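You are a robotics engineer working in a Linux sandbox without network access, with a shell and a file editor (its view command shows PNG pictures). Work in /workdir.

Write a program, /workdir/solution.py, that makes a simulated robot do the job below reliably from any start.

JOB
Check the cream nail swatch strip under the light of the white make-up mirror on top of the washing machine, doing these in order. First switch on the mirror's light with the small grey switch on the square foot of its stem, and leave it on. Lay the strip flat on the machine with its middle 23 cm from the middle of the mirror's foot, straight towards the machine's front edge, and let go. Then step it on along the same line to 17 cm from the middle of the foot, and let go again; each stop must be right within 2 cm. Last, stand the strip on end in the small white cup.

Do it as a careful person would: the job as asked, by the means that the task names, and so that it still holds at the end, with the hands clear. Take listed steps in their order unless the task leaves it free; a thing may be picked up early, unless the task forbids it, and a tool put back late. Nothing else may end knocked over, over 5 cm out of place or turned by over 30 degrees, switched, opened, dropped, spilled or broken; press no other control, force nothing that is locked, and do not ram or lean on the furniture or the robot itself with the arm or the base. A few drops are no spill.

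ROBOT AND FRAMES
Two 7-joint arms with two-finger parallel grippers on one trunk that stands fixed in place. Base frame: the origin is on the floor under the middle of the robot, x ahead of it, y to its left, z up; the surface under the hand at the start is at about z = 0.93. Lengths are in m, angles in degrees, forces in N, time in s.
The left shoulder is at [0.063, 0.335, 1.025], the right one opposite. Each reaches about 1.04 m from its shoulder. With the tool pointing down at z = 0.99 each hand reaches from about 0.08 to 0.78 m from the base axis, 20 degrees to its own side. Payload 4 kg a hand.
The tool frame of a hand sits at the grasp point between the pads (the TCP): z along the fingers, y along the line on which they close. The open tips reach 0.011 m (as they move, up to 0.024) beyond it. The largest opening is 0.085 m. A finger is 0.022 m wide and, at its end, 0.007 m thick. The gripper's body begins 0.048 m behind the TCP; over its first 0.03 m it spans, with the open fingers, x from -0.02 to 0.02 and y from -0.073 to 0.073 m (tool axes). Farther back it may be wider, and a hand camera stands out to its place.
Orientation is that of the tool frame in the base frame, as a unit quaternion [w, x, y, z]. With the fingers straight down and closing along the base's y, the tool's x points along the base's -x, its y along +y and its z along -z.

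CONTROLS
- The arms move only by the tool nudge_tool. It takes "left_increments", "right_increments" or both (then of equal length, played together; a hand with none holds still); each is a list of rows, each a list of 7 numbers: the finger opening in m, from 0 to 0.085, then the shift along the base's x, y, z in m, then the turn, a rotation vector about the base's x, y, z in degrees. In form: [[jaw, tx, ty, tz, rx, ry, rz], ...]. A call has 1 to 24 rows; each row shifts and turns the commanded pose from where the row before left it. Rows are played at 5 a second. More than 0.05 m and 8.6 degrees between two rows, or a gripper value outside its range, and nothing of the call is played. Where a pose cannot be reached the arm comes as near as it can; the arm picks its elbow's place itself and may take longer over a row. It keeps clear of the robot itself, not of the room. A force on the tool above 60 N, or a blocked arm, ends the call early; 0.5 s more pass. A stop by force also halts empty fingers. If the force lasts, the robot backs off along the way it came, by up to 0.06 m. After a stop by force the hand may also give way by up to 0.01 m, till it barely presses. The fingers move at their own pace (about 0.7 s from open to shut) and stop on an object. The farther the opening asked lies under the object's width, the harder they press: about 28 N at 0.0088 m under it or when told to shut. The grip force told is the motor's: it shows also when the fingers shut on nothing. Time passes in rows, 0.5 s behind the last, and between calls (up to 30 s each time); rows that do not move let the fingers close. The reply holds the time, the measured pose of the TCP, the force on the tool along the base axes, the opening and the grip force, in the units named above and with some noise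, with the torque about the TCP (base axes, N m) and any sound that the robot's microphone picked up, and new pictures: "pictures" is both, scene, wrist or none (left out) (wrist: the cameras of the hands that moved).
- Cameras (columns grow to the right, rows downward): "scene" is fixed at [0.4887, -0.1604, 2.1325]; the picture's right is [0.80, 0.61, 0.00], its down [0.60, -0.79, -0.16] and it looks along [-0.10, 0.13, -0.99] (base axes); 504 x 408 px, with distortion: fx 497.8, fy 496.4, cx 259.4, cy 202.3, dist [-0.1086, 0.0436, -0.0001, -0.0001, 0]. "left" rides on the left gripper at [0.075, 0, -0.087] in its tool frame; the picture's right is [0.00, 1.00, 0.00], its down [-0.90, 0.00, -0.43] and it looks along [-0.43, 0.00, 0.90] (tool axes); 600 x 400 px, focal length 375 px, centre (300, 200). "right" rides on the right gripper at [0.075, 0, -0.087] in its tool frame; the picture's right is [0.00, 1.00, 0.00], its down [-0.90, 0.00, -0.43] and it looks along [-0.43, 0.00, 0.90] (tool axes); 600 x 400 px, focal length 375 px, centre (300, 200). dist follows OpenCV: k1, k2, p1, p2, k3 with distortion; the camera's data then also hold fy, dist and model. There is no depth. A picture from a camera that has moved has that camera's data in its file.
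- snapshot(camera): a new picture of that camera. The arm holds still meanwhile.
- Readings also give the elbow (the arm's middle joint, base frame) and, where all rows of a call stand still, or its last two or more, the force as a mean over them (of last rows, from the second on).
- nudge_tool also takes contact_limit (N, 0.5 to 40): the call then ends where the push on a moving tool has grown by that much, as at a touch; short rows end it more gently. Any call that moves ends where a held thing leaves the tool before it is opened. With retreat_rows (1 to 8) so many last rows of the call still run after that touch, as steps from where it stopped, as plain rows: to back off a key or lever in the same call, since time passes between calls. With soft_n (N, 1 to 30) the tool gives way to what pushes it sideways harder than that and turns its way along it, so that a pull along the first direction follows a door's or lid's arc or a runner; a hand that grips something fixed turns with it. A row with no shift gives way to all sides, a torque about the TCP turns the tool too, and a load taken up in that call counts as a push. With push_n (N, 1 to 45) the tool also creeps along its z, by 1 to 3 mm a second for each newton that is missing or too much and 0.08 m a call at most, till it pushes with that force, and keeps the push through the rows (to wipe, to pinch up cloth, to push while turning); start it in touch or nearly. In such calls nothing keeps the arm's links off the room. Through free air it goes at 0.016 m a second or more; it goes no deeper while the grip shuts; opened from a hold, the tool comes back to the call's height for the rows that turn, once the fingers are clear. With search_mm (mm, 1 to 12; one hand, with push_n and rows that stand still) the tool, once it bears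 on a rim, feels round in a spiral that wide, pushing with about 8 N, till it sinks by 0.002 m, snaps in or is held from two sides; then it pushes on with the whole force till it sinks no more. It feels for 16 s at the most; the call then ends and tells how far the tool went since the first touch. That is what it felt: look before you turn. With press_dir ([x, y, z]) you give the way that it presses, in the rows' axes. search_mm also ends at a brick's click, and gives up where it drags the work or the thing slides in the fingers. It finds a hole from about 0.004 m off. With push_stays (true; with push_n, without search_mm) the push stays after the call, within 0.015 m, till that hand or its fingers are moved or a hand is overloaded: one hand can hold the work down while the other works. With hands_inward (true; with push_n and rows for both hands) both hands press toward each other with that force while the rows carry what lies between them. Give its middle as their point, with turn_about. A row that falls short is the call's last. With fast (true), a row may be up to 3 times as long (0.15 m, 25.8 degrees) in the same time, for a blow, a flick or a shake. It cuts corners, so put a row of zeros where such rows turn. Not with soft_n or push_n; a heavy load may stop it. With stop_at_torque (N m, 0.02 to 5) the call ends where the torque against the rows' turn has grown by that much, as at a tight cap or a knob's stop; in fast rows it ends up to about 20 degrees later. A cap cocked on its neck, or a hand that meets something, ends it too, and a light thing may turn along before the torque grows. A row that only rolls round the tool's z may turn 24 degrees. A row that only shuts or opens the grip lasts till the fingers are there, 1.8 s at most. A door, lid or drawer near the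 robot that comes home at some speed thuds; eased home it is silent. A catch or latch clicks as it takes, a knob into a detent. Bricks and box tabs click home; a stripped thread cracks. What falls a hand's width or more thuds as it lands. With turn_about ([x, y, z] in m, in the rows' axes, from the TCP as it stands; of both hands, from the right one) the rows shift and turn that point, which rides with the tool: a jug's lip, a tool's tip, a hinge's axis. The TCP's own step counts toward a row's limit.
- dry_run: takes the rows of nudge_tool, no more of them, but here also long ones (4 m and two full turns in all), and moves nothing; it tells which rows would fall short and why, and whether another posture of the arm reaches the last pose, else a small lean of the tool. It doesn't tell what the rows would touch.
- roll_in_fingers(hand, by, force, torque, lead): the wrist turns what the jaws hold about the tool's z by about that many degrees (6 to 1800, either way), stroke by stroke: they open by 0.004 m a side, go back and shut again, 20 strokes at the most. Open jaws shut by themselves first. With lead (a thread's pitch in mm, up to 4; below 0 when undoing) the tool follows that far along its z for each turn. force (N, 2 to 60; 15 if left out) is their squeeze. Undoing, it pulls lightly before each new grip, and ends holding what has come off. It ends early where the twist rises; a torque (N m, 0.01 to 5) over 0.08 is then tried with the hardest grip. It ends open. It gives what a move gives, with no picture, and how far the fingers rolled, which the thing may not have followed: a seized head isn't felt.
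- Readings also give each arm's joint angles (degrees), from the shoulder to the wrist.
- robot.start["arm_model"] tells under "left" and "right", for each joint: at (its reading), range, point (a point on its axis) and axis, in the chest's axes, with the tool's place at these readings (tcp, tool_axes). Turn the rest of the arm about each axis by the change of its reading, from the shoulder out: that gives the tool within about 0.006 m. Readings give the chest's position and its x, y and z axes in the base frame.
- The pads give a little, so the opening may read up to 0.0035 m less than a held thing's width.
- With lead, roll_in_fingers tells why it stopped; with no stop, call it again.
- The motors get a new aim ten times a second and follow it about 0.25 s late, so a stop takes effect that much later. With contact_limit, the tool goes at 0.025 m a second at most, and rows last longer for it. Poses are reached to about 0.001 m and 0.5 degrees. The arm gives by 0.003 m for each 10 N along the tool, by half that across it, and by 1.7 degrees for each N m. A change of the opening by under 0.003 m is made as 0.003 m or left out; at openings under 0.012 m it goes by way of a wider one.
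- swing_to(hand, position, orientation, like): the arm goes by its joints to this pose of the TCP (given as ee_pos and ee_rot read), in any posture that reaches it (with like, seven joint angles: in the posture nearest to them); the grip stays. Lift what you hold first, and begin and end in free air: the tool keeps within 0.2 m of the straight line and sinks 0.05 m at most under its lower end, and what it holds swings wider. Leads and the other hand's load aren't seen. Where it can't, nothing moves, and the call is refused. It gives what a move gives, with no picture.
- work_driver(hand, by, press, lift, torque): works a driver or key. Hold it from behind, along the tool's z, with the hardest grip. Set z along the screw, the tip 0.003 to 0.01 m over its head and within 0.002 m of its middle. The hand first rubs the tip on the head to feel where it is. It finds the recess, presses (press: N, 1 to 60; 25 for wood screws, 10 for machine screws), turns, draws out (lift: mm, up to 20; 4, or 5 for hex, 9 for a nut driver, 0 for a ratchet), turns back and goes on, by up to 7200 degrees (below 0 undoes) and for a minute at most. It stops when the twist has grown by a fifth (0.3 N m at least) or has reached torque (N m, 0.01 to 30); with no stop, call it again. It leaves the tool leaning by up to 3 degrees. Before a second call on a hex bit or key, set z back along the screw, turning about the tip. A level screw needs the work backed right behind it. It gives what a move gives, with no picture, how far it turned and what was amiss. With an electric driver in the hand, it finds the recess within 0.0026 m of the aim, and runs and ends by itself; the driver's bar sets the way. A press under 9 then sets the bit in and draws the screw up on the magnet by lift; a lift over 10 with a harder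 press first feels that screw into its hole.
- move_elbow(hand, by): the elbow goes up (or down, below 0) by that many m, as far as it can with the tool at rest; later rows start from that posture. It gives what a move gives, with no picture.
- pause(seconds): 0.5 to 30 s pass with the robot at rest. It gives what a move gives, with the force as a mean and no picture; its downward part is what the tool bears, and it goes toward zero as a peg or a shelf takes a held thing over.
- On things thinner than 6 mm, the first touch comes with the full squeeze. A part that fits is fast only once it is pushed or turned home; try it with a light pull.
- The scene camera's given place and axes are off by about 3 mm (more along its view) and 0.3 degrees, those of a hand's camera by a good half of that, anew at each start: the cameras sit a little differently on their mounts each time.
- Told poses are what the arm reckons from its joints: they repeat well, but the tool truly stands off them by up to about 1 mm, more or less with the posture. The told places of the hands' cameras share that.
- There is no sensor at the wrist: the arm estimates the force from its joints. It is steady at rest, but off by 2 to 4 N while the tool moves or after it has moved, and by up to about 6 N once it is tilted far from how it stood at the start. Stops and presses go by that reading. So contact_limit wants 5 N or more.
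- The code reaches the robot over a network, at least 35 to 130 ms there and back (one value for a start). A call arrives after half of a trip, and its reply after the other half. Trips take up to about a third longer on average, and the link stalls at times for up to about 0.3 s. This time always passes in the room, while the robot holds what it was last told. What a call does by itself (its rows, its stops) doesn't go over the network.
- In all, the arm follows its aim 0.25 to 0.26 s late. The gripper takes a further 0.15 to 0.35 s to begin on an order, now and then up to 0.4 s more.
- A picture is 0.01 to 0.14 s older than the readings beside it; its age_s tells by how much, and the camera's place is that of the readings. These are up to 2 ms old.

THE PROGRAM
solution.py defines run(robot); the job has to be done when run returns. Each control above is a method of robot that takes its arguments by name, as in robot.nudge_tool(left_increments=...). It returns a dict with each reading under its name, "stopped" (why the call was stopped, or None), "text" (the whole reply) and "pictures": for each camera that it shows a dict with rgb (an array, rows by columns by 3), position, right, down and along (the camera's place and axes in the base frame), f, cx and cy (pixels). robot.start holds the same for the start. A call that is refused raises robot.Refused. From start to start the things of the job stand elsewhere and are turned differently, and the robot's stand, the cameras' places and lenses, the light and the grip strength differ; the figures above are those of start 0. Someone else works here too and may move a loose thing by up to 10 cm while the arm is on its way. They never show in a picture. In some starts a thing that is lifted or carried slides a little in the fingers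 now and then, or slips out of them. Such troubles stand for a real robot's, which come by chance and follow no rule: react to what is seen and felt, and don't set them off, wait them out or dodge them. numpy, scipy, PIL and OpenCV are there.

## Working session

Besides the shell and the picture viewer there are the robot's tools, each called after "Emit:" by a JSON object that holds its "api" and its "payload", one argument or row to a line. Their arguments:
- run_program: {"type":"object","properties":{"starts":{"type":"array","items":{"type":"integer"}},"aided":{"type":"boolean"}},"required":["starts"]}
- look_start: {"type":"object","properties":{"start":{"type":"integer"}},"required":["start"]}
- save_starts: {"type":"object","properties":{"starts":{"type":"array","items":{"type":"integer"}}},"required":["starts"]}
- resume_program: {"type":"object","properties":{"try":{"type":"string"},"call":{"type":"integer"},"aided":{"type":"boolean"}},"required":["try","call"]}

Start 0 reads:
t: 0.0
left_ee_pos: [0.3621, 0.1014, 1.1962]
left_ee_rot: [0.0, 0.0, 1.0, 0.0]
left_wrist_force: [0.0, 0.0, 0.0]
left_torque: [0.0, 0.0, 0.0]
left_gripper_width: 0.0851
left_gripper_force: 0.0
left_joint angles: [32.2, 10.0, -6.1, 67.8, 1.1, 102.2, 142.0]
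left_elbow: [0.1241, 0.2962, 1.4389]
right_ee_pos: [0.3466, -0.146, 1.1969]
right_ee_rot: [0.0, 0.002, 1.0, 0.0]
right_wrist_force: [0.0, 0.0, 0.0]
right_torque: [0.0, 0.0, 0.0]
right_gripper_width: 0.0851
right_gripper_force: 0.1
right_joint angles: [32.0, 4.5, -0.5, 74.2, 0.0, 101.4, 147.3]
right_elbow: [0.0909, -0.3168, 1.4441]
chest position: [0.0001, 0.0, 1.0249]
chest axes: [[1.0, 0.0, 0.0], [0.0, 1.0, 0.0], [0.0, 0.0, 1.0]]
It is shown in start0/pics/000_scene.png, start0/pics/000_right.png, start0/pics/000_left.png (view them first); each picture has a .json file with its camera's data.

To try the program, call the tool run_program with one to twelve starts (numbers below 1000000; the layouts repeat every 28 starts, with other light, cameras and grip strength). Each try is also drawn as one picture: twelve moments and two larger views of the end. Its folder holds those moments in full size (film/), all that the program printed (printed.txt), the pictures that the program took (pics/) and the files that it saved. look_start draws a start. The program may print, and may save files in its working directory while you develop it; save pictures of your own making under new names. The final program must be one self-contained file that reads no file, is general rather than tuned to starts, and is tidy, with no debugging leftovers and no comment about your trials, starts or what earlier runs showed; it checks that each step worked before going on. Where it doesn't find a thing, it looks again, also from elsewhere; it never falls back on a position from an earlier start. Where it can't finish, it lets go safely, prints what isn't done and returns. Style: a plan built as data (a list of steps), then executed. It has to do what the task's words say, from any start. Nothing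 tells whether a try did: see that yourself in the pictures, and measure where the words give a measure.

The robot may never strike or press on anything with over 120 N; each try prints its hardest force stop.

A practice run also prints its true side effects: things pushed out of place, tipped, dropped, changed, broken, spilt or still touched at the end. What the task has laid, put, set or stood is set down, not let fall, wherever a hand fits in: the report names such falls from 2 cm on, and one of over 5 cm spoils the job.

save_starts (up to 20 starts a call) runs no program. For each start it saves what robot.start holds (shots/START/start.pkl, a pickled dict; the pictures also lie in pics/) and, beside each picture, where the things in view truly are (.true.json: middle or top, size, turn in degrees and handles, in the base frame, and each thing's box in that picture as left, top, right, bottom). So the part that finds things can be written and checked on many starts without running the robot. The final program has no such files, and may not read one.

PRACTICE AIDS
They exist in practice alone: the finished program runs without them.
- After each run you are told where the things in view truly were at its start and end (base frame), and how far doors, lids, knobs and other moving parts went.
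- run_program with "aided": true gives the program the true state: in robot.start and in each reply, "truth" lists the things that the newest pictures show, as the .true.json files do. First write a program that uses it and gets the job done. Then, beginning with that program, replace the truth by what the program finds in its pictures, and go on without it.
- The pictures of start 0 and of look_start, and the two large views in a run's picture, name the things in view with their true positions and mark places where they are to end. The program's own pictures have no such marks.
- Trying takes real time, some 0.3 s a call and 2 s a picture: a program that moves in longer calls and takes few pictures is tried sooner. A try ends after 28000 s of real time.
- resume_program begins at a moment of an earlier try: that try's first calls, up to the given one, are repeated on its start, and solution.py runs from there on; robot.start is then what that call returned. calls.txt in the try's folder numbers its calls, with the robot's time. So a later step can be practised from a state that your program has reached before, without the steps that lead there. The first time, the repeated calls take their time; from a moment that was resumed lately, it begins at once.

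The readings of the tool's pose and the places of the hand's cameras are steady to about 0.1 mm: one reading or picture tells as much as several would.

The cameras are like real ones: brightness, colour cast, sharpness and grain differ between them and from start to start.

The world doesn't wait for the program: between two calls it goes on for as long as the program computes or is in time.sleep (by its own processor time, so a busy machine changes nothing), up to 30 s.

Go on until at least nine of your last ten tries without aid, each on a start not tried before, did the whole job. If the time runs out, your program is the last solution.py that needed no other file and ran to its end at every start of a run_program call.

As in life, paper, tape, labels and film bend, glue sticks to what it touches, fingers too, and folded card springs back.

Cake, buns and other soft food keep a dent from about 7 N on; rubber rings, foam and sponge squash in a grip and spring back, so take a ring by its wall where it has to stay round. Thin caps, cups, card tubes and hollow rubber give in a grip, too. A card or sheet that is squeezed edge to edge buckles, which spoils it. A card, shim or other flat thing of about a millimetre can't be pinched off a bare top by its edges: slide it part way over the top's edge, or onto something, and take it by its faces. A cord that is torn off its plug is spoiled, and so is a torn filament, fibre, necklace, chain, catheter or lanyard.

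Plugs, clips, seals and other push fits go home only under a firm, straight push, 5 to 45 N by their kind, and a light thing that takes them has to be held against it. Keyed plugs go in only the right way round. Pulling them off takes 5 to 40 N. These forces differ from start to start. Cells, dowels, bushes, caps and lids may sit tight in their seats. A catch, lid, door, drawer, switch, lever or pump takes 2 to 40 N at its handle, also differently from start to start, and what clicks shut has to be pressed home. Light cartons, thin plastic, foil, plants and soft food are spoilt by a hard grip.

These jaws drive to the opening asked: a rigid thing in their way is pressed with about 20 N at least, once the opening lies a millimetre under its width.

```bash
cd /workdir; ls -laR . | head -50; cat start0/pics/*.json; nproc; python3 -c "import cv2, scipy, numpy; print(cv2.__version__, scipy.__version__, numpy.__version__)"
```

```text
.:
total 16
drwxr-xr-x  4 agent agent 4096 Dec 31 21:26 .
drwxr-xr-x 22 root  root  4096 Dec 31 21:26 ..
drwxr-xr-x  2 agent agent 4096 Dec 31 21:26 pics
drwxr-xr-x  3 agent agent 4096 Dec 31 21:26 start0

./pics:
total 8
drwxr-xr-x 2 agent agent 4096 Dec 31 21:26 .
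drwxr-xr-x 4 agent agent 4096 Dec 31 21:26 ..

./start0:
total 12
drwxr-xr-x 3 agent agent 4096 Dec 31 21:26 .
drwxr-xr-x 4 agent agent 4096 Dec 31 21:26 ..
drwxr-xr-x 2 agent agent 4096 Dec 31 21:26 pics

./start0/pics:
total 988
drwxr-xr-x 2 agent agent   4096 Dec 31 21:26 .
drwxr-xr-x 3 agent agent   4096 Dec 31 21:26 ..
-rw-r--r-- 1 agent agent    194 Jan  1  1970 000_left.json
-rw-r--r-- 1 agent agent 338898 Jan  1  1970 000_left.png
-rw-r--r-- 1 agent agent    197 Jan  1  1970 000_right.json
-rw-r--r-- 1 agent agent 337909 Jan  1  1970 000_right.png
-rw-r--r-- 1 agent agent    277 Jan  1  1970 000_scene.json
-rw-r--r-- 1 agent agent 307713 Jan  1  1970 000_scene.png
{"position": [0.2866, 0.1013, 1.2832], "right": [-0.0005, 1.0, -0.0008], "down": [0.903, 0.0008, 0.4297], "along": [0.4297, -0.0004, -0.903], "f": 375.4, "cx": 300.0, "cy": 200.0, "age_s": 0.04}{"position": [0.2726, -0.1459, 1.2844], "right": [0.0029, 1.0, -0.0013], "down": [0.9031, -0.002, 0.4293], "along": [0.4293, -0.0025, -0.9031], "f": 375.4, "cx": 300.0, "cy": 200.0, "age_s": 0.049}{"position": [0.4887, -0.1604, 2.1325], "right": [0.7959, 0.6054, 0.0], "down": [0.5974, -0.7854, -0.1622], "along": [-0.0982, 0.1291, -0.9868], "f": 497.8, "cx": 259.4, "cy": 202.3, "fy": 496.4, "dist": [-0.1086, 0.0436, -0.0001, -0.0001, 0], "model": "radial", "age_s": 0.05}2
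4.12.0 1.16.1 2.3.5
```

View /workdir/start0/pics/000_scene.png

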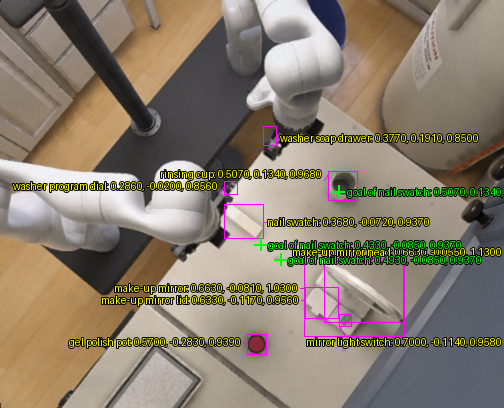

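View /workdir/start0/pics/000_right.png

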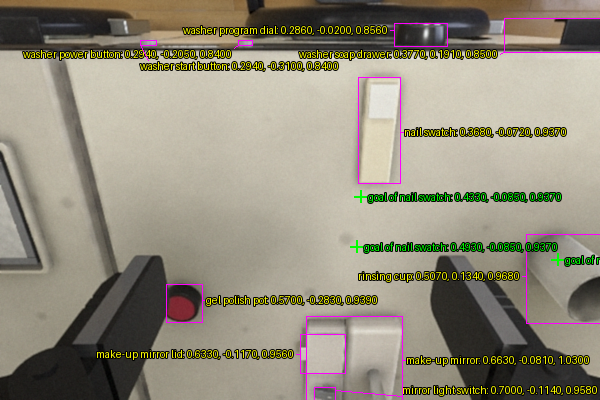

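View /workdir/start0/pics/000_left.png

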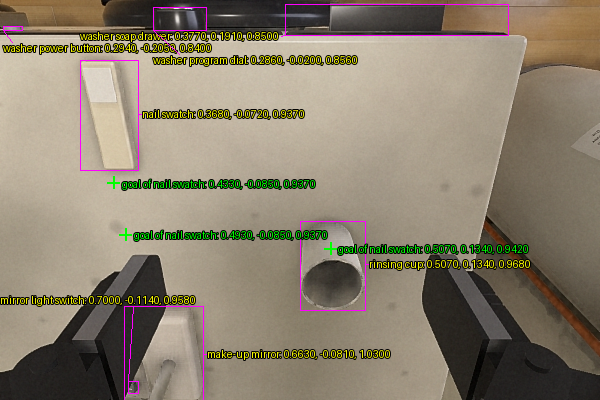

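Emit:
{"api": "save_starts", "payload": {
  "starts": [0,1,2,3,4,5,6,7,8,9,10,11,12,13,14,15,16,17,18,19]
}}

```text
shots/0: start.pkl, pics/000_scene.true.json, pics/000_right.true.json, pics/000_left.true.json
shots/1: start.pkl, pics/000_scene.true.json, pics/000_right.true.json, pics/000_left.true.json
shots/2: start.pkl, pics/000_scene.true.json, pics/000_right.true.json, pics/000_left.true.json
shots/3: start.pkl, pics/000_scene.true.json, pics/000_right.true.json, pics/000_left.true.json
shots/4: start.pkl, pics/000_scene.true.json, pics/000_right.true.json, pics/000_left.true.json
shots/5: start.pkl, pics/000_scene.true.json, pics/000_right.true.json, pics/000_left.true.json
shots/6: start.pkl, pics/000_scene.true.json, pics/000_right.true.json, pics/000_left.true.json
shots/7: start.pkl, pics/000_scene.true.json, pics/000_right.true.json, pics/000_left.true.json
shots/8: start.pkl, pics/000_scene.true.json, pics/000_right.true.json, pics/000_left.true.json
shots/9: start.pkl, pics/000_scene.true.json, pics/000_right.true.json, pics/000_left.true.json
shots/10: start.pkl, pics/000_scene.true.json, pics/000_right.true.json, pics/000_left.true.json
shots/11: start.pkl, pics/000_scene.true.json, pics/000_right.true.json, pics/000_left.true.json
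shots/12: start.pkl, pics/000_scene.true.json, pics/000_right.true.json, pics/000_left.true.json
shots/13: start.pkl, pics/000_scene.true.json, pics/000_right.true.json, pics/000_left.true.json
shots/14: start.pkl, pics/000_scene.true.json, pics/000_right.true.json, pics/000_left.true.json
shots/15: start.pkl, pics/000_scene.true.json, pics/000_right.true.json, pics/000_left.true.json
shots/16: start.pkl, pics/000_scene.true.json, pics/000_right.true.json, pics/000_left.true.json
shots/17: start.pkl, pics/000_scene.true.json, pics/000_right.true.json, pics/000_left.true.json
shots/18: start.pkl, pics/000_scene.true.json, pics/000_right.true.json, pics/000_left.true.json
shots/19: start.pkl, pics/000_scene.true.json, pics/000_right.true.json, pics/000_left.true.json
```

```bash
cd /workdir; ls -R shots/0; cat shots/0/pics/000_scene.true.json; echo; cat shots/0/pics/000_right.true.json; python3 -c "
import pickle
d=pickle.load(open('shots/0/start.pkl','rb'))
for k,v in d.items():
    if k=='pictures':
        for c,p in v.items(): print(c,{a:(b if a!='rgb' else b.shape) for a,b in p.items()})
    else: print(k,v)
"
```

```text
shots/0:
pics
start.pkl

shots/0/pics:
000_left.json
000_left.png
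000_left.true.json
000_right.json
000_right.png
000_right.true.json
000_scene.json
000_scene.png
000_scene.true.json
{"time_s": 0.0, "things": [{"name": "mirror light switch", "centre": [0.7, -0.114, 0.958], "moves": "turns", "axis": [-1.0, 0.0, 0.0], "pivot": [0.7, -0.113, 0.954], "now": -0.0, "shut_open": [0.0, 24.0], "box": [339, 314, 351, 326]}, {"name": "nail swatch", "centre": [0.368, -0.072, 0.937], "size": [0.03, 0.1, 0.014], "yaw": 90.0, "tilt": 0, "foot_top_z": [0.93, 0.944], "box": [224, 204, 263, 238]}, {"name": "washer top", "top": [0.625, -0.025, 0.93], "size": [0.64, 0.63], "yaw": -90.0}, {"name": "rinsing cup", "centre": [0.507, 0.134, 0.968], "size": [0.06, 0.058, 0.075], "yaw": 37.0, "tilt": 0, "foot_top_z": [0.93, 1.005], "box": [328, 171, 357, 200]}, {"name": "make-up mirror head", "centre": [0.663, -0.055, 1.13], "handles": [[0.663, -0.055, 1.218]], "moves": "turns", "axis": [-1.0, 0.0, 0.0], "pivot": [0.663, -0.055, 1.13], "now": 0.0, "shut_open": [0.0, 60.0], "box": [324, 261, 403, 322]}, {"name": "washer soap drawer", "centre": [0.377, 0.191, 0.85], "handles": [[0.272, 0.195, 0.831]], "moves": "slides", "axis": [-1.0, 0.0, 0.0], "now": 0.0, "shut_open": [0.0, 0.2], "box": [263, 126, 276, 145]}, {"name": "washer power button", "centre": [0.294, -0.205, 0.84], "handles": [[0.292, -0.205, 0.84]], "moves": "slides", "axis": [1.0, 0.0, 0.0], "now": -0.0, "shut_open": [0.0, 0.002]}, {"name": "gel polish pot", "centre": [0.57, -0.283, 0.939], "size": [0.044, 0.044, 0.018], "yaw": 0.0, "tilt": 0, "foot_top_z": [0.93, 0.948], "box": [247, 334, 266, 354]}, {"name": "washer program dial", "centre": [0.286, -0.02, 0.856], "handles": [[0.284, -0.02, 0.856]], "moves": "turns", "axis": [1.0, 0.0, 0.0], "pivot": [0.296, -0.02, 0.856], "now": -0.0, "shut_open": [0.0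, 315.0], "box": [224, 181, 237, 194]}, {"name": "make-up mirror lid", "centre": [0.633, -0.117, 0.956], "handles": [[0.633, -0.142, 0.956]], "moves": "turns", "axis": [-1.0, 0.0, 0.0], "pivot": [0.663, -0.093, 0.956], "now": -0.0, "shut_open": [0.0, 92.0], "box": [305, 287, 338, 318]}, {"name": "washer start button", "centre": [0.294, -0.31, 0.84], "handles": [[0.292, -0.31, 0.84]], "moves": "slides", "axis": [1.0, 0.0, 0.0], "now": -0.0, "shut_open": [0.0, 0.002]}, {"name": "make-up mirror", "centre": [0.663, -0.081, 1.03], "size": [0.21, 0.112, 0.201], "yaw": 0.0, "tilt": 0, "foot_top_z": [0.93, 1.131], "box": [304, 258, 404, 336]}]}
{"time_s": 0.0, "things": [{"name": "mirror light switch", "centre": [0.7, -0.114, 0.958], "moves": "turns", "axis": [-1.0, 0.0, 0.0], "pivot": [0.7, -0.113, 0.954], "now": -0.0, "shut_open": [0.0, 24.0], "box": [314, 387, 335, 400]}, {"name": "nail swatch", "centre": [0.368, -0.072, 0.937], "size": [0.03, 0.1, 0.014], "yaw": 90.0, "tilt": 0, "foot_top_z": [0.93, 0.944], "box": [358, 77, 400, 183]}, {"name": "washer top", "top": [0.625, -0.025, 0.93], "size": [0.64, 0.63], "yaw": -90.0}, {"name": "rinsing cup", "centre": [0.507, 0.134, 0.968], "size": [0.06, 0.058, 0.075], "yaw": 37.0, "tilt": 0, "foot_top_z": [0.93, 1.005], "box": [526, 234, 600, 323]}, {"name": "make-up mirror head", "centre": [0.663, -0.055, 1.13], "handles": [[0.663, -0.055, 1.218]], "moves": "turns", "axis": [-1.0, 0.0, 0.0], "pivot": [0.663, -0.055, 1.13], "now": 0.0, "shut_open": [0.0, 60.0]}, {"name": "washer soap drawer", "centre": [0.377, 0.191, 0.85], "handles": [[0.272, 0.195, 0.831]], "moves": "slides", "axis": [-1.0, 0.0, 0.0], "now": 0.0, "shut_open": [0.0, 0.2], "box": [504, 18, 600, 52]}, {"name": "washer power button", "centre": [0.294, -0.205, 0.84], "handles":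 [[0.292, -0.205, 0.84]], "moves": "slides", "axis": [1.0, 0.0, 0.0], "now": -0.0, "shut_open": [0.0, 0.002], "box": [238, 40, 252, 45]}, {"name": "gel polish pot", "centre": [0.57, -0.283, 0.939], "size": [0.044, 0.044, 0.018], "yaw": 0.0, "tilt": 0, "foot_top_z": [0.93, 0.948], "box": [166, 284, 202, 322]}, {"name": "washer program dial", "centre": [0.286, -0.02, 0.856], "handles": [[0.284, -0.02, 0.856]], "moves": "turns", "axis": [1.0, 0.0, 0.0], "pivot": [0.296, -0.02, 0.856], "now": -0.0, "shut_open": [0.0, 315.0], "box": [394, 23, 447, 46]}, {"name": "make-up mirror lid", "centre": [0.633, -0.117, 0.956], "handles": [[0.633, -0.142, 0.956]], "moves": "turns", "axis": [-1.0, 0.0, 0.0], "pivot": [0.663, -0.093, 0.956], "now": -0.0, "shut_open": [0.0, 92.0], "box": [300, 334, 345, 373]}, {"name": "washer start button", "centre": [0.294, -0.31, 0.84], "handles": [[0.292, -0.31, 0.84]], "moves": "slides", "axis": [1.0, 0.0, 0.0], "now": -0.0, "shut_open": [0.0, 0.002], "box": [140, 40, 156, 45]}, {"name": "make-up mirror", "centre": [0.663, -0.081, 1.03], "size": [0.21, 0.112, 0.201], "yaw": 0.0, "tilt": 0, "foot_top_z": [0.93, 1.131], "box": [306, 316, 402, 400]}]}stopped None
text t: 0.0
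left_ee_pos: [0.3621, 0.1014, 1.1962]
left_ee_rot: [0.0, 0.0, 1.0, 0.0]
left_wrist_force: [0.0, 0.0, 0.0]
left_torque: [0.0, 0.0, 0.0]
left_gripper_width: 0.0851
left_gripper_force: 0.0
left_joint angles: [32.2, 10.0, -6.1, 67.8, 1.1, 102.2, 142.0]
left_elbow: [0.1241, 0.2962, 1.4389]
right_ee_pos: [0.3466, -0.146, 1.1969]
right_ee_rot: [0.0, 0.002, 1.0, 0.0]
right_wrist_force: [0.0, 0.0, 0.0]
right_torque: [0.0, 0.0, 0.0]
right_gripper_width: 0.0851
right_gripper_force: 0.1
right_joint angles: [32.0, 4.5, -0.5, 74.2, 0.0, 101.4, 147.3]
right_elbow: [0.0909, -0.3168, 1.4441]
chest position: [0.0001, 0.0, 1.0249]
chest axes: [[1.0, 0.0, 0.0], [0.0, 1.0, 0.0], [0.0, 0.0, 1.0]]
t 0.0
left_ee_pos [0.3621, 0.1014, 1.1962]
left_ee_rot [0.0, 0.0, 1.0, 0.0]
left_wrist_force [0.0, 0.0, 0.0]
left_torque [0.0, 0.0, 0.0]
left_gripper_width 0.0851
left_gripper_force 0.0
left_joint angles [32.2, 10.0, -6.1, 67.8, 1.1, 102.2, 142.0]
left_elbow [0.1241, 0.2962, 1.4389]
right_ee_pos [0.3466, -0.146, 1.1969]
right_ee_rot [0.0, 0.002, 1.0, 0.0]
right_wrist_force [0.0, 0.0, 0.0]
right_torque [0.0, 0.0, 0.0]
right_gripper_width 0.0851
right_gripper_force 0.1
right_joint angles [32.0, 4.5, -0.5, 74.2, 0.0, 101.4, 147.3]
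right_elbow [0.0909, -0.3168, 1.4441]
chest position [0.0001, 0.0, 1.0249]
chest axes [[1.0, 0.0, 0.0], [0.0, 1.0, 0.0], [0.0, 0.0, 1.0]]
scene {'position': array([ 0.4887, -0.1604,  2.1325]), 'right': array([0.7959, 0.6054, 0.    ]), 'down': array([ 0.5974, -0.7854, -0.1622]), 'along': array([-0.0982,  0.1291, -0.9868]), 'f': 497.8, 'cx': 259.4, 'cy': 202.3, 'fy': 496.4, 'dist': array([-1.086e-01,  4.360e-02, -1.000e-04, -1.000e-04,  0.000e+00]), 'model': 'radial', 'age_s': 0.05, 'rgb': (408, 504, 3)}
right {'position': array([ 0.2726, -0.1459,  1.2844]), 'right': array([ 0.0029,  1.    , -0.0013]), 'down': array([ 0.9031, -0.002 ,  0.4293]), 'along': array([ 0.4293, -0.0025, -0.9031]), 'f': 375.4, 'cx': 300.0, 'cy': 200.0, 'age_s': 0.049, 'rgb': (400, 600, 3)}
left {'position': array([0.2866, 0.1013, 1.2832]), 'right': array([-5.e-04,  1.e+00, -8.e-04]), 'down': array([9.030e-01, 8.000e-04, 4.297e-01]), 'along': array([ 4.297e-01, -4.000e-04, -9.030e-01]), 'f': 375.4, 'cx': 300.0, 'cy': 200.0, 'age_s': 0.04, 'rgb': (400, 600, 3)}
arm_model {'left': {'at': [32.2, 10.03, -6.14, 67.84, 1.08, 102.21, 141.97], 'range': [[-175.0, 175.0], [-126.0, 126.0], [-175.0, 175.0], [2.0, 145.0], [-175.0, 175.0], [-117.0, 117.0], [-175.0, 175.0]], 'point': [[0.06, 0.33, -0.1284], [0.0629, 0.3345, 0.0], [0.0973, 0.3204, 0.2072], [0.1243, 0.2959, 0.4145], [0.2809, 0.1654, 0.4586], [0.3623, 0.1015, 0.4809], [0.3622, 0.1014, 0.3135]], 'axis': [[0.0, 0.0, -1.0], [0.5328, 0.8462, 0.0], [0.1473, -0.0928, 0.9847], [0.6189, 0.7853, -0.0186], [0.7701, -0.602, 0.2111], [0.6159, 0.7879, -0.0001], [-0.0004, 0.0001, -1.0]], 'slides': [False, False, False, False, False, False, False], 'tcp': [0.3621, 0.1014, 0.1714], 'tool_axes': [[-1.0, -0.0003, 0.0004], [-0.0003, 1.0, 0.0001], [-0.0004, 0.0001, -1.0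]]}, 'right': {'at': [32.02, 4.47, -0.53, 74.15, 0.04, 101.4, 147.28], 'range': [[-175.0, 175.0], [-126.0, 126.0], [-175.0, 175.0], [2.0, 145.0], [-175.0, 175.0], [-117.0, 117.0], [-175.0, 175.0]], 'point': [[0.06, -0.33, -0.1284], [0.0629, -0.3346, 0.0], [0.0801, -0.3313, 0.2097], [0.0906, -0.3172, 0.4195], [0.2594, -0.2019, 0.4606], [0.3469, -0.1459, 0.4815], [0.3467, -0.1458, 0.3141]], 'axis': [[0.0, 0.0, 1.0], [-0.5302, 0.8479, 0.0], [-0.0661, -0.0413, -0.997], [-0.5379, 0.843, 0.0007], [-0.8265, -0.5272, -0.1973], [-0.5378, 0.8431, 0.0], [0.0003, 0.0002, 1.0]], 'slides': [False, False, False, False, False, False, False], 'tcp': [0.3467, -0.1459, 0.172], 'tool_axes': [[-1.0, 0.0032, 0.0003], [0.0032, 1.0, -0.0002], [-0.0003, -0.0002, -1.0]]}}
```

Emit:
{"api": "save_starts", "payload": {
  "starts": [20,21,22,23,24,25,26,27,28,29,30,31,32,33,34,35,36,37,38,39]
}}

```text
shots/20: start.pkl, pics/000_scene.true.json, pics/000_right.true.json, pics/000_left.true.json
shots/21: start.pkl, pics/000_scene.true.json, pics/000_right.true.json, pics/000_left.true.json
shots/22: start.pkl, pics/000_scene.true.json, pics/000_right.true.json, pics/000_left.true.json
shots/23: start.pkl, pics/000_scene.true.json, pics/000_right.true.json, pics/000_left.true.json
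shots/24: start.pkl, pics/000_scene.true.json, pics/000_right.true.json, pics/000_left.true.json
shots/25: start.pkl, pics/000_scene.true.json, pics/000_right.true.json, pics/000_left.true.json
shots/26: start.pkl, pics/000_scene.true.json, pics/000_right.true.json, pics/000_left.true.json
shots/27: start.pkl, pics/000_scene.true.json, pics/000_right.true.json, pics/000_left.true.json
shots/28: start.pkl, pics/000_scene.true.json, pics/000_right.true.json, pics/000_left.true.json
shots/29: start.pkl, pics/000_scene.true.json, pics/000_right.true.json, pics/000_left.true.json
shots/30: start.pkl, pics/000_scene.true.json, pics/000_right.true.json, pics/000_left.true.json
shots/31: start.pkl, pics/000_scene.true.json, pics/000_right.true.json, pics/000_left.true.json
shots/32: start.pkl, pics/000_scene.true.json, pics/000_right.true.json, pics/000_left.true.json
shots/33: start.pkl, pics/000_scene.true.json, pics/000_right.true.json, pics/000_left.true.json
shots/34: start.pkl, pics/000_scene.true.json, pics/000_right.true.json, pics/000_left.true.json
shots/35: start.pkl, pics/000_scene.true.json, pics/000_right.true.json, pics/000_left.true.json
shots/36: start.pkl, pics/000_scene.true.json, pics/000_right.true.json, pics/000_left.true.json
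shots/37: start.pkl, pics/000_scene.true.json, pics/000_right.true.json, pics/000_left.true.json
shots/38: start.pkl, pics/000_scene.true.json, pics/000_right.true.json, pics/000_left.true.json
shots/39: start.pkl, pics/000_scene.true.json, pics/000_right.true.json, pics/000_left.true.json
```

```bash
cd /workdir; cat > tab.py <<'E'
import json,pickle,glob,sys
import numpy as np
for s in range(int(sys.argv[1]),int(sys.argv[2])):
    T={}
    for c in ['scene','left','right']:
        for t in json.load(open(f'shots/{s}/pics/000_{c}.true.json'))['things']: T[t['name']]=t
    d=pickle.load(open(f'shots/{s}/start.pkl','rb'))
    print('==',s, d['left_ee_pos'],d['right_ee_pos'], d['chest position'], d['pictures']['scene']['position'])
    for n in sorted(T):
        t=T[n]
        if n.startswith('washer') and n!='washer top': continue
        print('   ',n,{k:v for k,v in t.items() if k not in('name','box','moves','tilt')})
E
python3 tab.py 0 20
```

```text
== 0 [0.3621, 0.1014, 1.1962] [0.3466, -0.146, 1.1969] [0.0001, 0.0, 1.0249] [ 0.4887 -0.1604  2.1325]
    gel polish pot {'centre': [0.57, -0.283, 0.939], 'size': [0.044, 0.044, 0.018], 'yaw': 0.0, 'foot_top_z': [0.93, 0.948]}
    make-up mirror {'centre': [0.663, -0.081, 1.03], 'size': [0.21, 0.112, 0.201], 'yaw': 0.0, 'foot_top_z': [0.93, 1.131]}
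    make-up mirror head {'centre': [0.663, -0.055, 1.13], 'handles': [[0.663, -0.055, 1.218]], 'axis': [-1.0, 0.0, 0.0], 'pivot': [0.663, -0.055, 1.13], 'now': 0.0, 'shut_open': [0.0, 60.0]}
    make-up mirror lid {'centre': [0.633, -0.117, 0.956], 'handles': [[0.633, -0.142, 0.956]], 'axis': [-1.0, 0.0, 0.0], 'pivot': [0.663, -0.093, 0.956], 'now': -0.0, 'shut_open': [0.0, 92.0]}
    mirror light switch {'centre': [0.7, -0.114, 0.958], 'axis': [-1.0, 0.0, 0.0], 'pivot': [0.7, -0.113, 0.954], 'now': -0.0, 'shut_open': [0.0, 24.0]}
    nail swatch {'centre': [0.368, -0.072, 0.937], 'size': [0.03, 0.1, 0.014], 'yaw': 90.0, 'foot_top_z': [0.93, 0.944]}
    rinsing cup {'centre': [0.507, 0.134, 0.968], 'size': [0.06, 0.058, 0.075], 'yaw': 37.0, 'foot_top_z': [0.93, 1.005]}
    washer top {'top': [0.625, -0.025, 0.93], 'size': [0.64, 0.63], 'yaw': -90.0}
== 1 [0.3317, 0.177, 1.2223] [0.3445, -0.1507, 1.1963] [0.0001, -0.0, 1.0245] [0.4858 0.0601 2.1176]
    dryer water tank {'centre': [0.368, -0.432, 0.848], 'handles': [[0.272, -0.43, 0.831]], 'axis': [-1.0, 0.0, 0.0], 'now': 0.0, 'shut_open': [0.0, 0.2]}
    lint screen {'centre': [0.45, -0.49, 0.954], 'size': [0.128, 0.216, 0.038], 'yaw': 0.0, 'foot_top_z': [0.934, 0.973], 'handles': [[0.45, -0.592, 0.967]]}
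    make-up mirror head {'centre': [0.711, 0.039, 1.13], 'handles': [[0.711, 0.039, 1.218]], 'axis': [-1.0, 0.0, 0.0], 'pivot': [0.711, 0.039, 1.13], 'now': 0.0, 'shut_open': [0.0, 60.0]}
    make-up mirror lid {'centre': [0.681, -0.023, 0.956], 'handles': [[0.681, -0.048, 0.956]], 'axis': [-1.0, 0.0, 0.0], 'pivot': [0.711, 0.001, 0.956], 'now': -0.0, 'shut_open': [0.0, 92.0]}
    mirror light switch {'centre': [0.748, -0.02, 0.958], 'axis': [-1.0, 0.0, 0.0], 'pivot': [0.748, -0.019, 0.954], 'now': -0.0, 'shut_open': [0.0, 24.0]}
    nail swatch {'centre': [0.428, -0.126, 0.937], 'size': [0.03, 0.1, 0.014], 'yaw': 90.0, 'foot_top_z': [0.93, 0.944]}
    rinsing cup {'centre': [0.457, 0.168, 0.968], 'size': [0.06, 0.058, 0.075], 'yaw': 11.0, 'foot_top_z': [0.93, 1.005]}
    washer top {'top': [0.625, 0.025, 0.93], 'size': [0.64, 0.63], 'yaw': -90.0}
== 2 [0.3468, 0.1468, 1.2332] [0.3327, -0.1761, 1.1963] [0.0, 0.0, 1.0247] [ 0.4783 -0.3772  2.1054]
    gel polish pot {'centre': [0.532, -0.36, 0.939], 'size': [0.044, 0.044, 0.018], 'yaw': 0.0, 'foot_top_z': [0.93, 0.948]}
    make-up mirror {'centre': [0.679, 0.044, 1.03], 'size': [0.21, 0.112, 0.201], 'yaw': 0.0, 'foot_top_z': [0.93, 1.131]}
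    make-up mirror head {'centre': [0.679, 0.07, 1.13], 'handles': [[0.679, 0.07, 1.218]], 'axis': [-1.0, 0.0, 0.0], 'pivot': [0.679, 0.07, 1.13], 'now': 0.0, 'shut_open': [0.0, 60.0]}
    make-up mirror lid {'centre': [0.649, 0.008, 0.956], 'handles': [[0.649, -0.017, 0.956]], 'axis': [-1.0, 0.0, 0.0], 'pivot': [0.679, 0.032, 0.956], 'now': -0.0, 'shut_open': [0.0, 92.0]}
    mirror light switch {'centre': [0.716, 0.011, 0.958], 'axis': [-1.0, 0.0, 0.0], 'pivot': [0.716, 0.012, 0.954], 'now': -0.0, 'shut_open': [0.0, 24.0]}
    nail swatch {'centre': [0.587, -0.238, 0.937], 'size': [0.03, 0.1, 0.014], 'yaw': 90.0, 'foot_top_z': [0.93, 0.944]}
    rinsing cup {'centre': [0.341, 0.082, 0.968], 'size': [0.06, 0.058, 0.075], 'yaw': -164.0, 'foot_top_z': [0.93, 1.005]}
    washer top {'top': [0.625, -0.075, 0.93], 'size': [0.64, 0.63], 'yaw': -90.0}
== 3 [0.3532, 0.1301, 1.1958] [0.3355, -0.1709, 1.1961] [-0.0, -0.0001, 1.0248] [ 0.4289 -0.3508  2.0738]
    gel polish pot {'centre': [0.67, -0.208, 0.939], 'size': [0.044, 0.044, 0.018], 'yaw': 0.0, 'foot_top_z': [0.93, 0.948]}
    mirror light switch {'centre': [0.94, -0.098, 0.958], 'axis': [-1.0, 0.0, 0.0], 'pivot': [0.94, -0.097, 0.954], 'now': -0.0, 'shut_open': [0.0, 24.0]}
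    nail swatch {'centre': [0.549, -0.33, 0.937], 'size': [0.03, 0.1, 0.014], 'yaw': 90.0, 'foot_top_z': [0.93, 0.944]}
    rinsing cup {'centre': [0.453, 0.216, 0.968], 'size': [0.06, 0.058, 0.075], 'yaw': -112.0, 'foot_top_z': [0.93, 1.005]}
    washer top {'top': [0.725, -0.025, 0.93], 'size': [0.64, 0.63], 'yaw': -90.0}
== 4 [0.3642, 0.0946, 1.1959] [0.3226, -0.1947, 1.2195] [-0.0001, 0.0001, 1.0245] [ 0.4877 -0.3428  2.018 ]
    mirror light switch {'centre': [0.904, -0.075, 0.958], 'axis': [-1.0, 0.0, 0.0], 'pivot': [0.904, -0.074, 0.954], 'now': -0.0, 'shut_open': [0.0, 24.0]}
    nail swatch {'centre': [0.779, -0.194, 0.937], 'size': [0.03, 0.1, 0.014], 'yaw': 90.0, 'foot_top_z': [0.93, 0.944]}
    rinsing cup {'centre': [0.834, 0.167, 0.968], 'size': [0.06, 0.058, 0.075], 'yaw': -16.0, 'foot_top_z': [0.93, 1.005]}
    washer top {'top': [0.675, -0.025, 0.93], 'size': [0.64, 0.63], 'yaw': -90.0}
== 5 [0.3244, 0.1909, 1.1961] [0.364, -0.0955, 1.196] [0.0, -0.0, 1.0248] [ 0.5456 -0.1707  2.1362]
    gel polish pot {'centre': [0.531, -0.31, 0.939], 'size': [0.044, 0.044, 0.018], 'yaw': 0.0, 'foot_top_z': [0.93, 0.948]}
    make-up mirror {'centre': [0.671, 0.201, 1.03], 'size': [0.21, 0.112, 0.201], 'yaw': 0.0, 'foot_top_z': [0.93, 1.131]}
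    make-up mirror head {'centre': [0.671, 0.227, 1.13], 'handles': [[0.671, 0.227, 1.218]], 'axis': [-1.0, 0.0, 0.0], 'pivot': [0.671, 0.227, 1.13], 'now': 0.0, 'shut_open': [0.0, 60.0]}
    make-up mirror lid {'centre': [0.641, 0.165, 0.956], 'handles': [[0.641, 0.14, 0.956]], 'axis': [-1.0, 0.0, 0.0], 'pivot': [0.671, 0.189, 0.956], 'now': -0.0, 'shut_open': [0.0, 92.0]}
    mirror light switch {'centre': [0.708, 0.168, 0.958], 'axis': [-1.0, 0.0, 0.0], 'pivot': [0.708, 0.169, 0.954], 'now': -0.0, 'shut_open': [0.0, 24.0]}
    nail swatch {'centre': [0.356, -0.311, 0.937], 'size': [0.03, 0.1, 0.014], 'yaw': 90.0, 'foot_top_z': [0.93, 0.944]}
    rinsing cup {'centre': [0.406, -0.065, 0.968], 'size': [0.06, 0.058, 0.075], 'yaw': 93.0, 'foot_top_z': [0.93, 1.005]}
    washer top {'top': [0.625, -0.025, 0.93], 'size': [0.64, 0.63], 'yaw': -90.0}
== 6 [0.3627, 0.099, 1.1962] [0.3315, -0.1775, 1.1961] [-0.0, -0.0001, 1.0248] [ 0.4417 -0.1273  2.1314]
    make-up mirror {'centre': [0.645, -0.074, 1.03], 'size': [0.21, 0.112, 0.201], 'yaw': 0.0, 'foot_top_z': [0.93, 1.131]}
    make-up mirror head {'centre': [0.645, -0.048, 1.13], 'handles': [[0.645, -0.048, 1.218]], 'axis': [-1.0, 0.0, 0.0], 'pivot': [0.645, -0.048, 1.13], 'now': 0.0, 'shut_open': [0.0, 60.0]}
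    make-up mirror lid {'centre': [0.615, -0.11, 0.956], 'handles': [[0.615, -0.135, 0.956]], 'axis': [-1.0, 0.0, 0.0], 'pivot': [0.645, -0.086, 0.956], 'now': -0.0, 'shut_open': [0.0, 92.0]}
    mirror light switch {'centre': [0.682, -0.107, 0.958], 'axis': [-1.0, 0.0, 0.0], 'pivot': [0.682, -0.106, 0.954], 'now': -0.0, 'shut_open': [0.0, 24.0]}
    nail swatch {'centre': [0.408, -0.264, 0.937], 'size': [0.03, 0.1, 0.014], 'yaw': 90.0, 'foot_top_z': [0.93, 0.944]}
    rinsing cup {'centre': [0.448, 0.135, 0.968], 'size': [0.06, 0.058, 0.075], 'yaw': 113.0, 'foot_top_z': [0.93, 1.005]}
    washer top {'top': [0.675, -0.025, 0.93], 'size': [0.64, 0.63], 'yaw': -90.0}
== 7 [0.3503, 0.1372, 1.196] [0.3375, -0.1663, 1.1962] [0.0001, -0.0, 1.0249] [0.2458 0.1563 2.0418]
    dryer water tank {'centre': [0.418, -0.432, 0.848], 'handles': [[0.322, -0.43, 0.831]], 'axis': [-1.0, 0.0, 0.0], 'now': 0.0, 'shut_open': [0.0, 0.2]}
    gel polish pot {'centre': [0.671, -0.26, 0.939], 'size': [0.044, 0.044, 0.018], 'yaw': 0.0, 'foot_top_z': [0.93, 0.948]}
    lint screen {'centre': [0.5, -0.49, 0.954], 'size': [0.128, 0.216, 0.038], 'yaw': 0.0, 'foot_top_z': [0.934, 0.973], 'handles': [[0.5, -0.592, 0.967]]}
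    mirror light switch {'centre': [0.909, 0.003, 0.958], 'axis': [-1.0, 0.0, 0.0], 'pivot': [0.909, 0.004, 0.954], 'now': -0.0, 'shut_open': [0.0, 24.0]}
    nail swatch {'centre': [0.479, -0.243, 0.937], 'size': [0.03, 0.1, 0.014], 'yaw': 90.0, 'foot_top_z': [0.93, 0.944]}
    rinsing cup {'centre': [0.489, 0.308, 0.968], 'size': [0.06, 0.058, 0.075], 'yaw': -94.0, 'foot_top_z': [0.93, 1.005]}
    washer top {'top': [0.675, 0.025, 0.93], 'size': [0.64, 0.63], 'yaw': -90.0}
== 8 [0.345, 0.1505, 1.196] [0.3496, -0.1372, 1.2191] [0.0, -0.0001, 1.0248] [ 0.3929 -0.0265  2.114 ]
    gel polish pot {'centre': [0.663, -0.26, 0.939], 'size': [0.044, 0.044, 0.018], 'yaw': 0.0, 'foot_top_z': [0.93, 0.948]}
    mirror light switch {'centre': [0.919, -0.045, 0.958], 'axis': [-1.0, 0.0, 0.0], 'pivot': [0.919, -0.044, 0.954], 'now': -0.0, 'shut_open': [0.0, 24.0]}
    nail swatch {'centre': [0.439, 0.079, 0.937], 'size': [0.03, 0.1, 0.014], 'yaw': 90.0, 'foot_top_z': [0.93, 0.944]}
    rinsing cup {'centre': [0.584, 0.1, 0.968], 'size': [0.06, 0.058, 0.075], 'yaw': 178.0, 'foot_top_z': [0.93, 1.005]}
    washer top {'top': [0.675, 0.025, 0.93], 'size': [0.64, 0.63], 'yaw': -90.0}
== 9 [0.3686, 0.0772, 1.1961] [0.3728, -0.2695, 1.1961] [0.0, 0.0, 1.0249] [0.2949 0.0365 2.0387]
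    dryer water tank {'centre': [0.368, -0.482, 0.848], 'handles': [[0.272, -0.48, 0.831]], 'axis': [-1.0, 0.0, 0.0], 'now': 0.0, 'shut_open': [0.0, 0.2]}
    gel polish pot {'centre': [0.607, -0.31, 0.939], 'size': [0.044, 0.044, 0.018], 'yaw': 0.0, 'foot_top_z': [0.93, 0.948]}
    lint screen {'centre': [0.45, -0.54, 0.954], 'size': [0.128, 0.216, 0.038], 'yaw': 0.0, 'foot_top_z': [0.934, 0.973], 'handles': [[0.45, -0.642, 0.967]]}
    make-up mirror head {'centre': [0.74, -0.1, 1.13], 'handles': [[0.74, -0.1, 1.218]], 'axis': [-1.0, 0.0, 0.0], 'pivot': [0.74, -0.1, 1.13], 'now': 0.0, 'shut_open': [0.0, 60.0]}
    make-up mirror lid {'centre': [0.71, -0.162, 0.956], 'handles': [[0.71, -0.187, 0.956]], 'axis': [-1.0, 0.0, 0.0], 'pivot': [0.74, -0.138, 0.956], 'now': -0.0, 'shut_open': [0.0, 92.0]}
    mirror light switch {'centre': [0.777, -0.159, 0.958], 'axis': [-1.0, 0.0, 0.0], 'pivot': [0.777, -0.158, 0.954], 'now': -0.0, 'shut_open': [0.0, 24.0]}
    nail swatch {'centre': [0.516, -0.217, 0.937], 'size': [0.03, 0.1, 0.014], 'yaw': 90.0, 'foot_top_z': [0.93, 0.944]}
    rinsing cup {'centre': [0.534, 0.099, 0.968], 'size': [0.06, 0.058, 0.075], 'yaw': 66.0, 'foot_top_z': [0.93, 1.005]}
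    washer top {'top': [0.625, -0.025, 0.93], 'size': [0.64, 0.63], 'yaw': -90.0}
== 10 [0.3583, 0.1145, 1.2264] [0.3304, -0.1794, 1.1959] [-0.0001, 0.0001, 1.0247] [ 0.4077 -0.0157  2.0891]
    mirror light switch {'centre': [0.891, -0.113, 0.958], 'axis': [-1.0, 0.0, 0.0], 'pivot': [0.891, -0.112, 0.954], 'now': -0.0, 'shut_open': [0.0, 24.0]}
    nail swatch {'centre': [0.526, -0.194, 0.937], 'size': [0.03, 0.1, 0.014], 'yaw': 90.0, 'foot_top_z': [0.93, 0.944]}
    rinsing cup {'centre': [0.779, 0.148, 0.968], 'size': [0.06, 0.058, 0.075], 'yaw': 166.0, 'foot_top_z': [0.93, 1.005]}
    washer top {'top': [0.725, -0.025, 0.93], 'size': [0.64, 0.63], 'yaw': -90.0}
== 11 [0.3408, 0.1587, 1.1963] [0.3383, -0.1644, 1.2376] [0.0002, 0.0, 1.0247] [ 0.4979 -0.2713  2.1087]
    make-up mirror head {'centre': [0.738, 0.071, 1.13], 'handles': [[0.738, 0.071, 1.218]], 'axis': [-1.0, 0.0, 0.0], 'pivot': [0.738, 0.071, 1.13], 'now': 0.0, 'shut_open': [0.0, 60.0]}
    mirror light switch {'centre': [0.775, 0.012, 0.958], 'axis': [-1.0, 0.0, 0.0], 'pivot': [0.775, 0.013, 0.954], 'now': -0.0, 'shut_open': [0.0, 24.0]}
    nail swatch {'centre': [0.418, -0.206, 0.937], 'size': [0.03, 0.1, 0.014], 'yaw': 90.0, 'foot_top_z': [0.93, 0.944]}
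    rinsing cup {'centre': [0.652, 0.167, 0.968], 'size': [0.06, 0.058, 0.075], 'yaw': -67.0, 'foot_top_z': [0.93, 1.005]}
    washer top {'top': [0.675, -0.025, 0.93], 'size': [0.64, 0.63], 'yaw': -90.0}
== 12 [0.3368, 0.1674, 1.1964] [0.3605, -0.1089, 1.1963] [0.0001, -0.0, 1.0248] [0.4152 0.1122 2.0927]
    gel polish pot {'centre': [0.611, -0.31, 0.939], 'size': [0.044, 0.044, 0.018], 'yaw': 0.0, 'foot_top_z': [0.93, 0.948]}
    make-up mirror {'centre': [0.675, 0.032, 1.03], 'size': [0.21, 0.112, 0.201], 'yaw': 0.0, 'foot_top_z': [0.93, 1.131]}
    make-up mirror head {'centre': [0.675, 0.058, 1.13], 'handles': [[0.675, 0.058, 1.218]], 'axis': [-1.0, 0.0, 0.0], 'pivot': [0.675, 0.058, 1.13], 'now': 0.0, 'shut_open': [0.0, 60.0]}
    make-up mirror lid {'centre': [0.645, -0.004, 0.956], 'handles': [[0.645, -0.029, 0.956]], 'axis': [-1.0, 0.0, 0.0], 'pivot': [0.675, 0.02, 0.956], 'now': -0.0, 'shut_open': [0.0, 92.0]}
    mirror light switch {'centre': [0.712, -0.001, 0.958], 'axis': [-1.0, 0.0, 0.0], 'pivot': [0.712, 0.0, 0.954], 'now': -0.0, 'shut_open': [0.0, 24.0]}
    nail swatch {'centre': [0.52, -0.051, 0.937], 'size': [0.03, 0.1, 0.014], 'yaw': 90.0, 'foot_top_z': [0.93, 0.944]}
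    rinsing cup {'centre': [0.461, 0.158, 0.968], 'size': [0.06, 0.058, 0.075], 'yaw': 123.0, 'foot_top_z': [0.93, 1.005]}
    washer top {'top': [0.625, -0.025, 0.93], 'size': [0.64, 0.63], 'yaw': -90.0}
== 13 [0.3599, 0.1074, 1.1954] [0.3432, -0.1524, 1.1964] [0.0001, 0.0, 1.0248] [0.3826 0.0134 2.1224]
    make-up mirror {'centre': [0.647, -0.063, 1.03], 'size': [0.21, 0.112, 0.201], 'yaw': 0.0, 'foot_top_z': [0.93, 1.131]}
    make-up mirror head {'centre': [0.647, -0.037, 1.13], 'handles': [[0.647, -0.037, 1.218]], 'axis': [-1.0, 0.0, 0.0], 'pivot': [0.647, -0.037, 1.13], 'now': 0.0, 'shut_open': [0.0, 60.0]}
    make-up mirror lid {'centre': [0.617, -0.099, 0.956], 'handles': [[0.617, -0.124, 0.956]], 'axis': [-1.0, 0.0, 0.0], 'pivot': [0.647, -0.075, 0.956], 'now': -0.0, 'shut_open': [0.0, 92.0]}
    mirror light switch {'centre': [0.684, -0.096, 0.958], 'axis': [-1.0, 0.0, 0.0], 'pivot': [0.684, -0.095, 0.954], 'now': -0.0, 'shut_open': [0.0, 24.0]}
    nail swatch {'centre': [0.633, -0.155, 0.937], 'size': [0.03, 0.1, 0.014], 'yaw': 90.0, 'foot_top_z': [0.93, 0.944]}
    rinsing cup {'centre': [0.436, 0.208, 0.968], 'size': [0.06, 0.058, 0.075], 'yaw': 159.0, 'foot_top_z': [0.93, 1.005]}
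    washer top {'top': [0.675, -0.025, 0.93], 'size': [0.64, 0.63], 'yaw': -90.0}
== 14 [0.3396, 0.1621, 1.1961] [0.3591, -0.1133, 1.1957] [0.0, 0.0002, 1.0249] [ 0.4455 -0.0634  2.1219]
    gel polish pot {'centre': [0.62, -0.215, 0.939], 'size': [0.044, 0.044, 0.018], 'yaw': 0.0, 'foot_top_z': [0.93, 0.948]}
    make-up mirror {'centre': [0.672, 0.044, 1.03], 'size': [0.21, 0.112, 0.201], 'yaw': 0.0, 'foot_top_z': [0.93, 1.131]}
    make-up mirror head {'centre': [0.672, 0.07, 1.13], 'handles': [[0.672, 0.07, 1.218]], 'axis': [-1.0, 0.0, 0.0], 'pivot': [0.672, 0.07, 1.13], 'now': 0.0, 'shut_open': [0.0, 60.0]}
    make-up mirror lid {'centre': [0.642, 0.008, 0.956], 'handles': [[0.642, -0.017, 0.956]], 'axis': [-1.0, 0.0, 0.0], 'pivot': [0.672, 0.032, 0.956], 'now': -0.0, 'shut_open': [0.0, 92.0]}
    mirror light switch {'centre': [0.709, 0.011, 0.958], 'axis': [-1.0, 0.0, 0.0], 'pivot': [0.709, 0.012, 0.954], 'now': -0.0, 'shut_open': [0.0, 24.0]}
    nail swatch {'centre': [0.544, -0.283, 0.937], 'size': [0.03, 0.1, 0.014], 'yaw': 90.0, 'foot_top_z': [0.93, 0.944]}
    rinsing cup {'centre': [0.564, 0.261, 0.968], 'size': [0.06, 0.058, 0.075], 'yaw': 178.0, 'foot_top_z': [0.93, 1.005]}
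    washer top {'top': [0.675, -0.025, 0.93], 'size': [0.64, 0.63], 'yaw': -90.0}
== 15 [0.3593, 0.112, 1.196] [0.3493, -0.1402, 1.196] [-0.0, 0.0001, 1.0248] [ 0.4502 -0.0355  2.0901]
    gel polish pot {'centre': [0.62, -0.223, 0.939], 'size': [0.044, 0.044, 0.018], 'yaw': 0.0, 'foot_top_z': [0.93, 0.948]}
    make-up mirror head {'centre': [0.743, -0.054, 1.13], 'handles': [[0.743, -0.054, 1.218]], 'axis': [-1.0, 0.0, 0.0], 'pivot': [0.743, -0.054, 1.13], 'now': 0.0, 'shut_open': [0.0, 60.0]}
    make-up mirror lid {'centre': [0.713, -0.116, 0.956], 'handles': [[0.713, -0.141, 0.956]], 'axis': [-1.0, 0.0, 0.0], 'pivot': [0.743, -0.092, 0.956], 'now': -0.0, 'shut_open': [0.0, 92.0]}
    mirror light switch {'centre': [0.78, -0.113, 0.958], 'axis': [-1.0, 0.0, 0.0], 'pivot': [0.78, -0.112, 0.954], 'now': -0.0, 'shut_open': [0.0, 24.0]}
    nail swatch {'centre': [0.526, -0.113, 0.937], 'size': [0.03, 0.1, 0.014], 'yaw': 90.0, 'foot_top_z': [0.93, 0.944]}
    rinsing cup {'centre': [0.652, 0.18, 0.968], 'size': [0.06, 0.058, 0.075], 'yaw': 108.0, 'foot_top_z': [0.93, 1.005]}
    washer top {'top': [0.675, 0.025, 0.93], 'size': [0.64, 0.63], 'yaw': -90.0}
== 16 [0.324, 0.19, 1.1964] [0.3692, -0.0721, 1.1961] [0.0, -0.0, 1.0247] [0.5679 0.0414 2.1063]
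    make-up mirror head {'centre': [0.729, 0.11, 1.13], 'handles': [[0.729, 0.11, 1.218]], 'axis': [-1.0, 0.0, 0.0], 'pivot': [0.729, 0.11, 1.13], 'now': 0.0, 'shut_open': [0.0, 60.0]}
    make-up mirror lid {'centre': [0.699, 0.048, 0.956], 'handles': [[0.699, 0.023, 0.956]], 'axis': [-1.0, 0.0, 0.0], 'pivot': [0.729, 0.072, 0.956], 'now': -0.0, 'shut_open': [0.0, 92.0]}
    mirror light switch {'centre': [0.766, 0.051, 0.958], 'axis': [-1.0, 0.0, 0.0], 'pivot': [0.766, 0.052, 0.954], 'now': -0.0, 'shut_open': [0.0, 24.0]}
    nail swatch {'centre': [0.502, -0.14, 0.937], 'size': [0.03, 0.1, 0.014], 'yaw': 90.0, 'foot_top_z': [0.93, 0.944]}
    rinsing cup {'centre': [0.786, 0.27, 0.968], 'size': [0.06, 0.058, 0.075], 'yaw': 167.0, 'foot_top_z': [0.93, 1.005]}
    washer top {'top': [0.675, -0.025, 0.93], 'size': [0.64, 0.63], 'yaw': -90.0}
== 17 [0.3534, 0.1276, 1.196] [0.3305, -0.1795, 1.2228] [0.0, 0.0, 1.0248] [ 0.4383 -0.3693  2.0861]
    gel polish pot {'centre': [0.521, -0.31, 0.939], 'size': [0.044, 0.044, 0.018], 'yaw': 0.0, 'foot_top_z': [0.93, 0.948]}
    make-up mirror {'centre': [0.702, 0.012, 1.03], 'size': [0.21, 0.112, 0.201], 'yaw': 0.0, 'foot_top_z': [0.93, 1.131]}
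    make-up mirror head {'centre': [0.702, 0.038, 1.13], 'handles': [[0.702, 0.038, 1.218]], 'axis': [-1.0, 0.0, 0.0], 'pivot': [0.702, 0.038, 1.13], 'now': 0.0, 'shut_open': [0.0, 60.0]}
    make-up mirror lid {'centre': [0.672, -0.024, 0.956], 'handles': [[0.672, -0.049, 0.956]], 'axis': [-1.0, 0.0, 0.0], 'pivot': [0.702, 0.0, 0.956], 'now': -0.0, 'shut_open': [0.0, 92.0]}
    mirror light switch {'centre': [0.739, -0.021, 0.958], 'axis': [-1.0, 0.0, 0.0], 'pivot': [0.739, -0.02, 0.954], 'now': -0.0, 'shut_open': [0.0, 24.0]}
    nail swatch {'centre': [0.348, -0.25, 0.937], 'size': [0.03, 0.1, 0.014], 'yaw': 90.0, 'foot_top_z': [0.93, 0.944]}
    rinsing cup {'centre': [0.359, 0.081, 0.968], 'size': [0.06, 0.058, 0.075], 'yaw': 112.0, 'foot_top_z': [0.93, 1.005]}
    washer top {'top': [0.625, -0.025, 0.93], 'size': [0.64, 0.63], 'yaw': -90.0}
== 18 [0.3552, 0.1235, 1.2205] [0.3363, -0.1694, 1.1958] [0.0001, 0.0001, 1.0247] [0.2307 0.0139 2.1011]
    gel polish pot {'centre': [0.667, -0.31, 0.939], 'size': [0.044, 0.044, 0.018], 'yaw': 0.0, 'foot_top_z': [0.93, 0.948]}
    make-up mirror head {'centre': [0.756, 0.021, 1.13], 'handles': [[0.756, 0.021, 1.218]], 'axis': [-1.0, 0.0, 0.0], 'pivot': [0.756, 0.021, 1.13], 'now': 0.0, 'shut_open': [0.0, 60.0]}
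    mirror light switch {'centre': [0.793, -0.038, 0.958], 'axis': [-1.0, 0.0, 0.0], 'pivot': [0.793, -0.037, 0.954], 'now': -0.0, 'shut_open': [0.0, 24.0]}
    nail swatch {'centre': [0.578, -0.234, 0.937], 'size': [0.03, 0.1, 0.014], 'yaw': 90.0, 'foot_top_z': [0.93, 0.944]}
    rinsing cup {'centre': [0.378, -0.024, 0.968], 'size': [0.06, 0.058, 0.075], 'yaw': 135.0, 'foot_top_z': [0.93, 1.005]}
    washer top {'top': [0.675, -0.025, 0.93], 'size': [0.64, 0.63], 'yaw': -90.0}
== 19 [0.3487, 0.1402, 1.1961] [0.3431, -0.1542, 1.1963] [-0.0001, 0.0001, 1.0248] [0.3888 0.0243 2.0955]
    gel polish pot {'centre': [0.57, -0.265, 0.939], 'size': [0.044, 0.044, 0.018], 'yaw': 0.0, 'foot_top_z': [0.93, 0.948]}
    mirror light switch {'centre': [0.818, -0.123, 0.958], 'axis': [-1.0, 0.0, 0.0], 'pivot': [0.818, -0.122, 0.954], 'now': -0.0, 'shut_open': [0.0, 24.0]}
    nail swatch {'centre': [0.44, -0.041, 0.937], 'size': [0.03, 0.1, 0.014], 'yaw': 90.0, 'foot_top_z': [0.93, 0.944]}
    rinsing cup {'centre': [0.498, 0.135, 0.968], 'size': [0.06, 0.058, 0.075], 'yaw': 165.0, 'foot_top_z': [0.93, 1.005]}
    washer top {'top': [0.625, -0.075, 0.93], 'size': [0.64, 0.63], 'yaw': -90.0}
```

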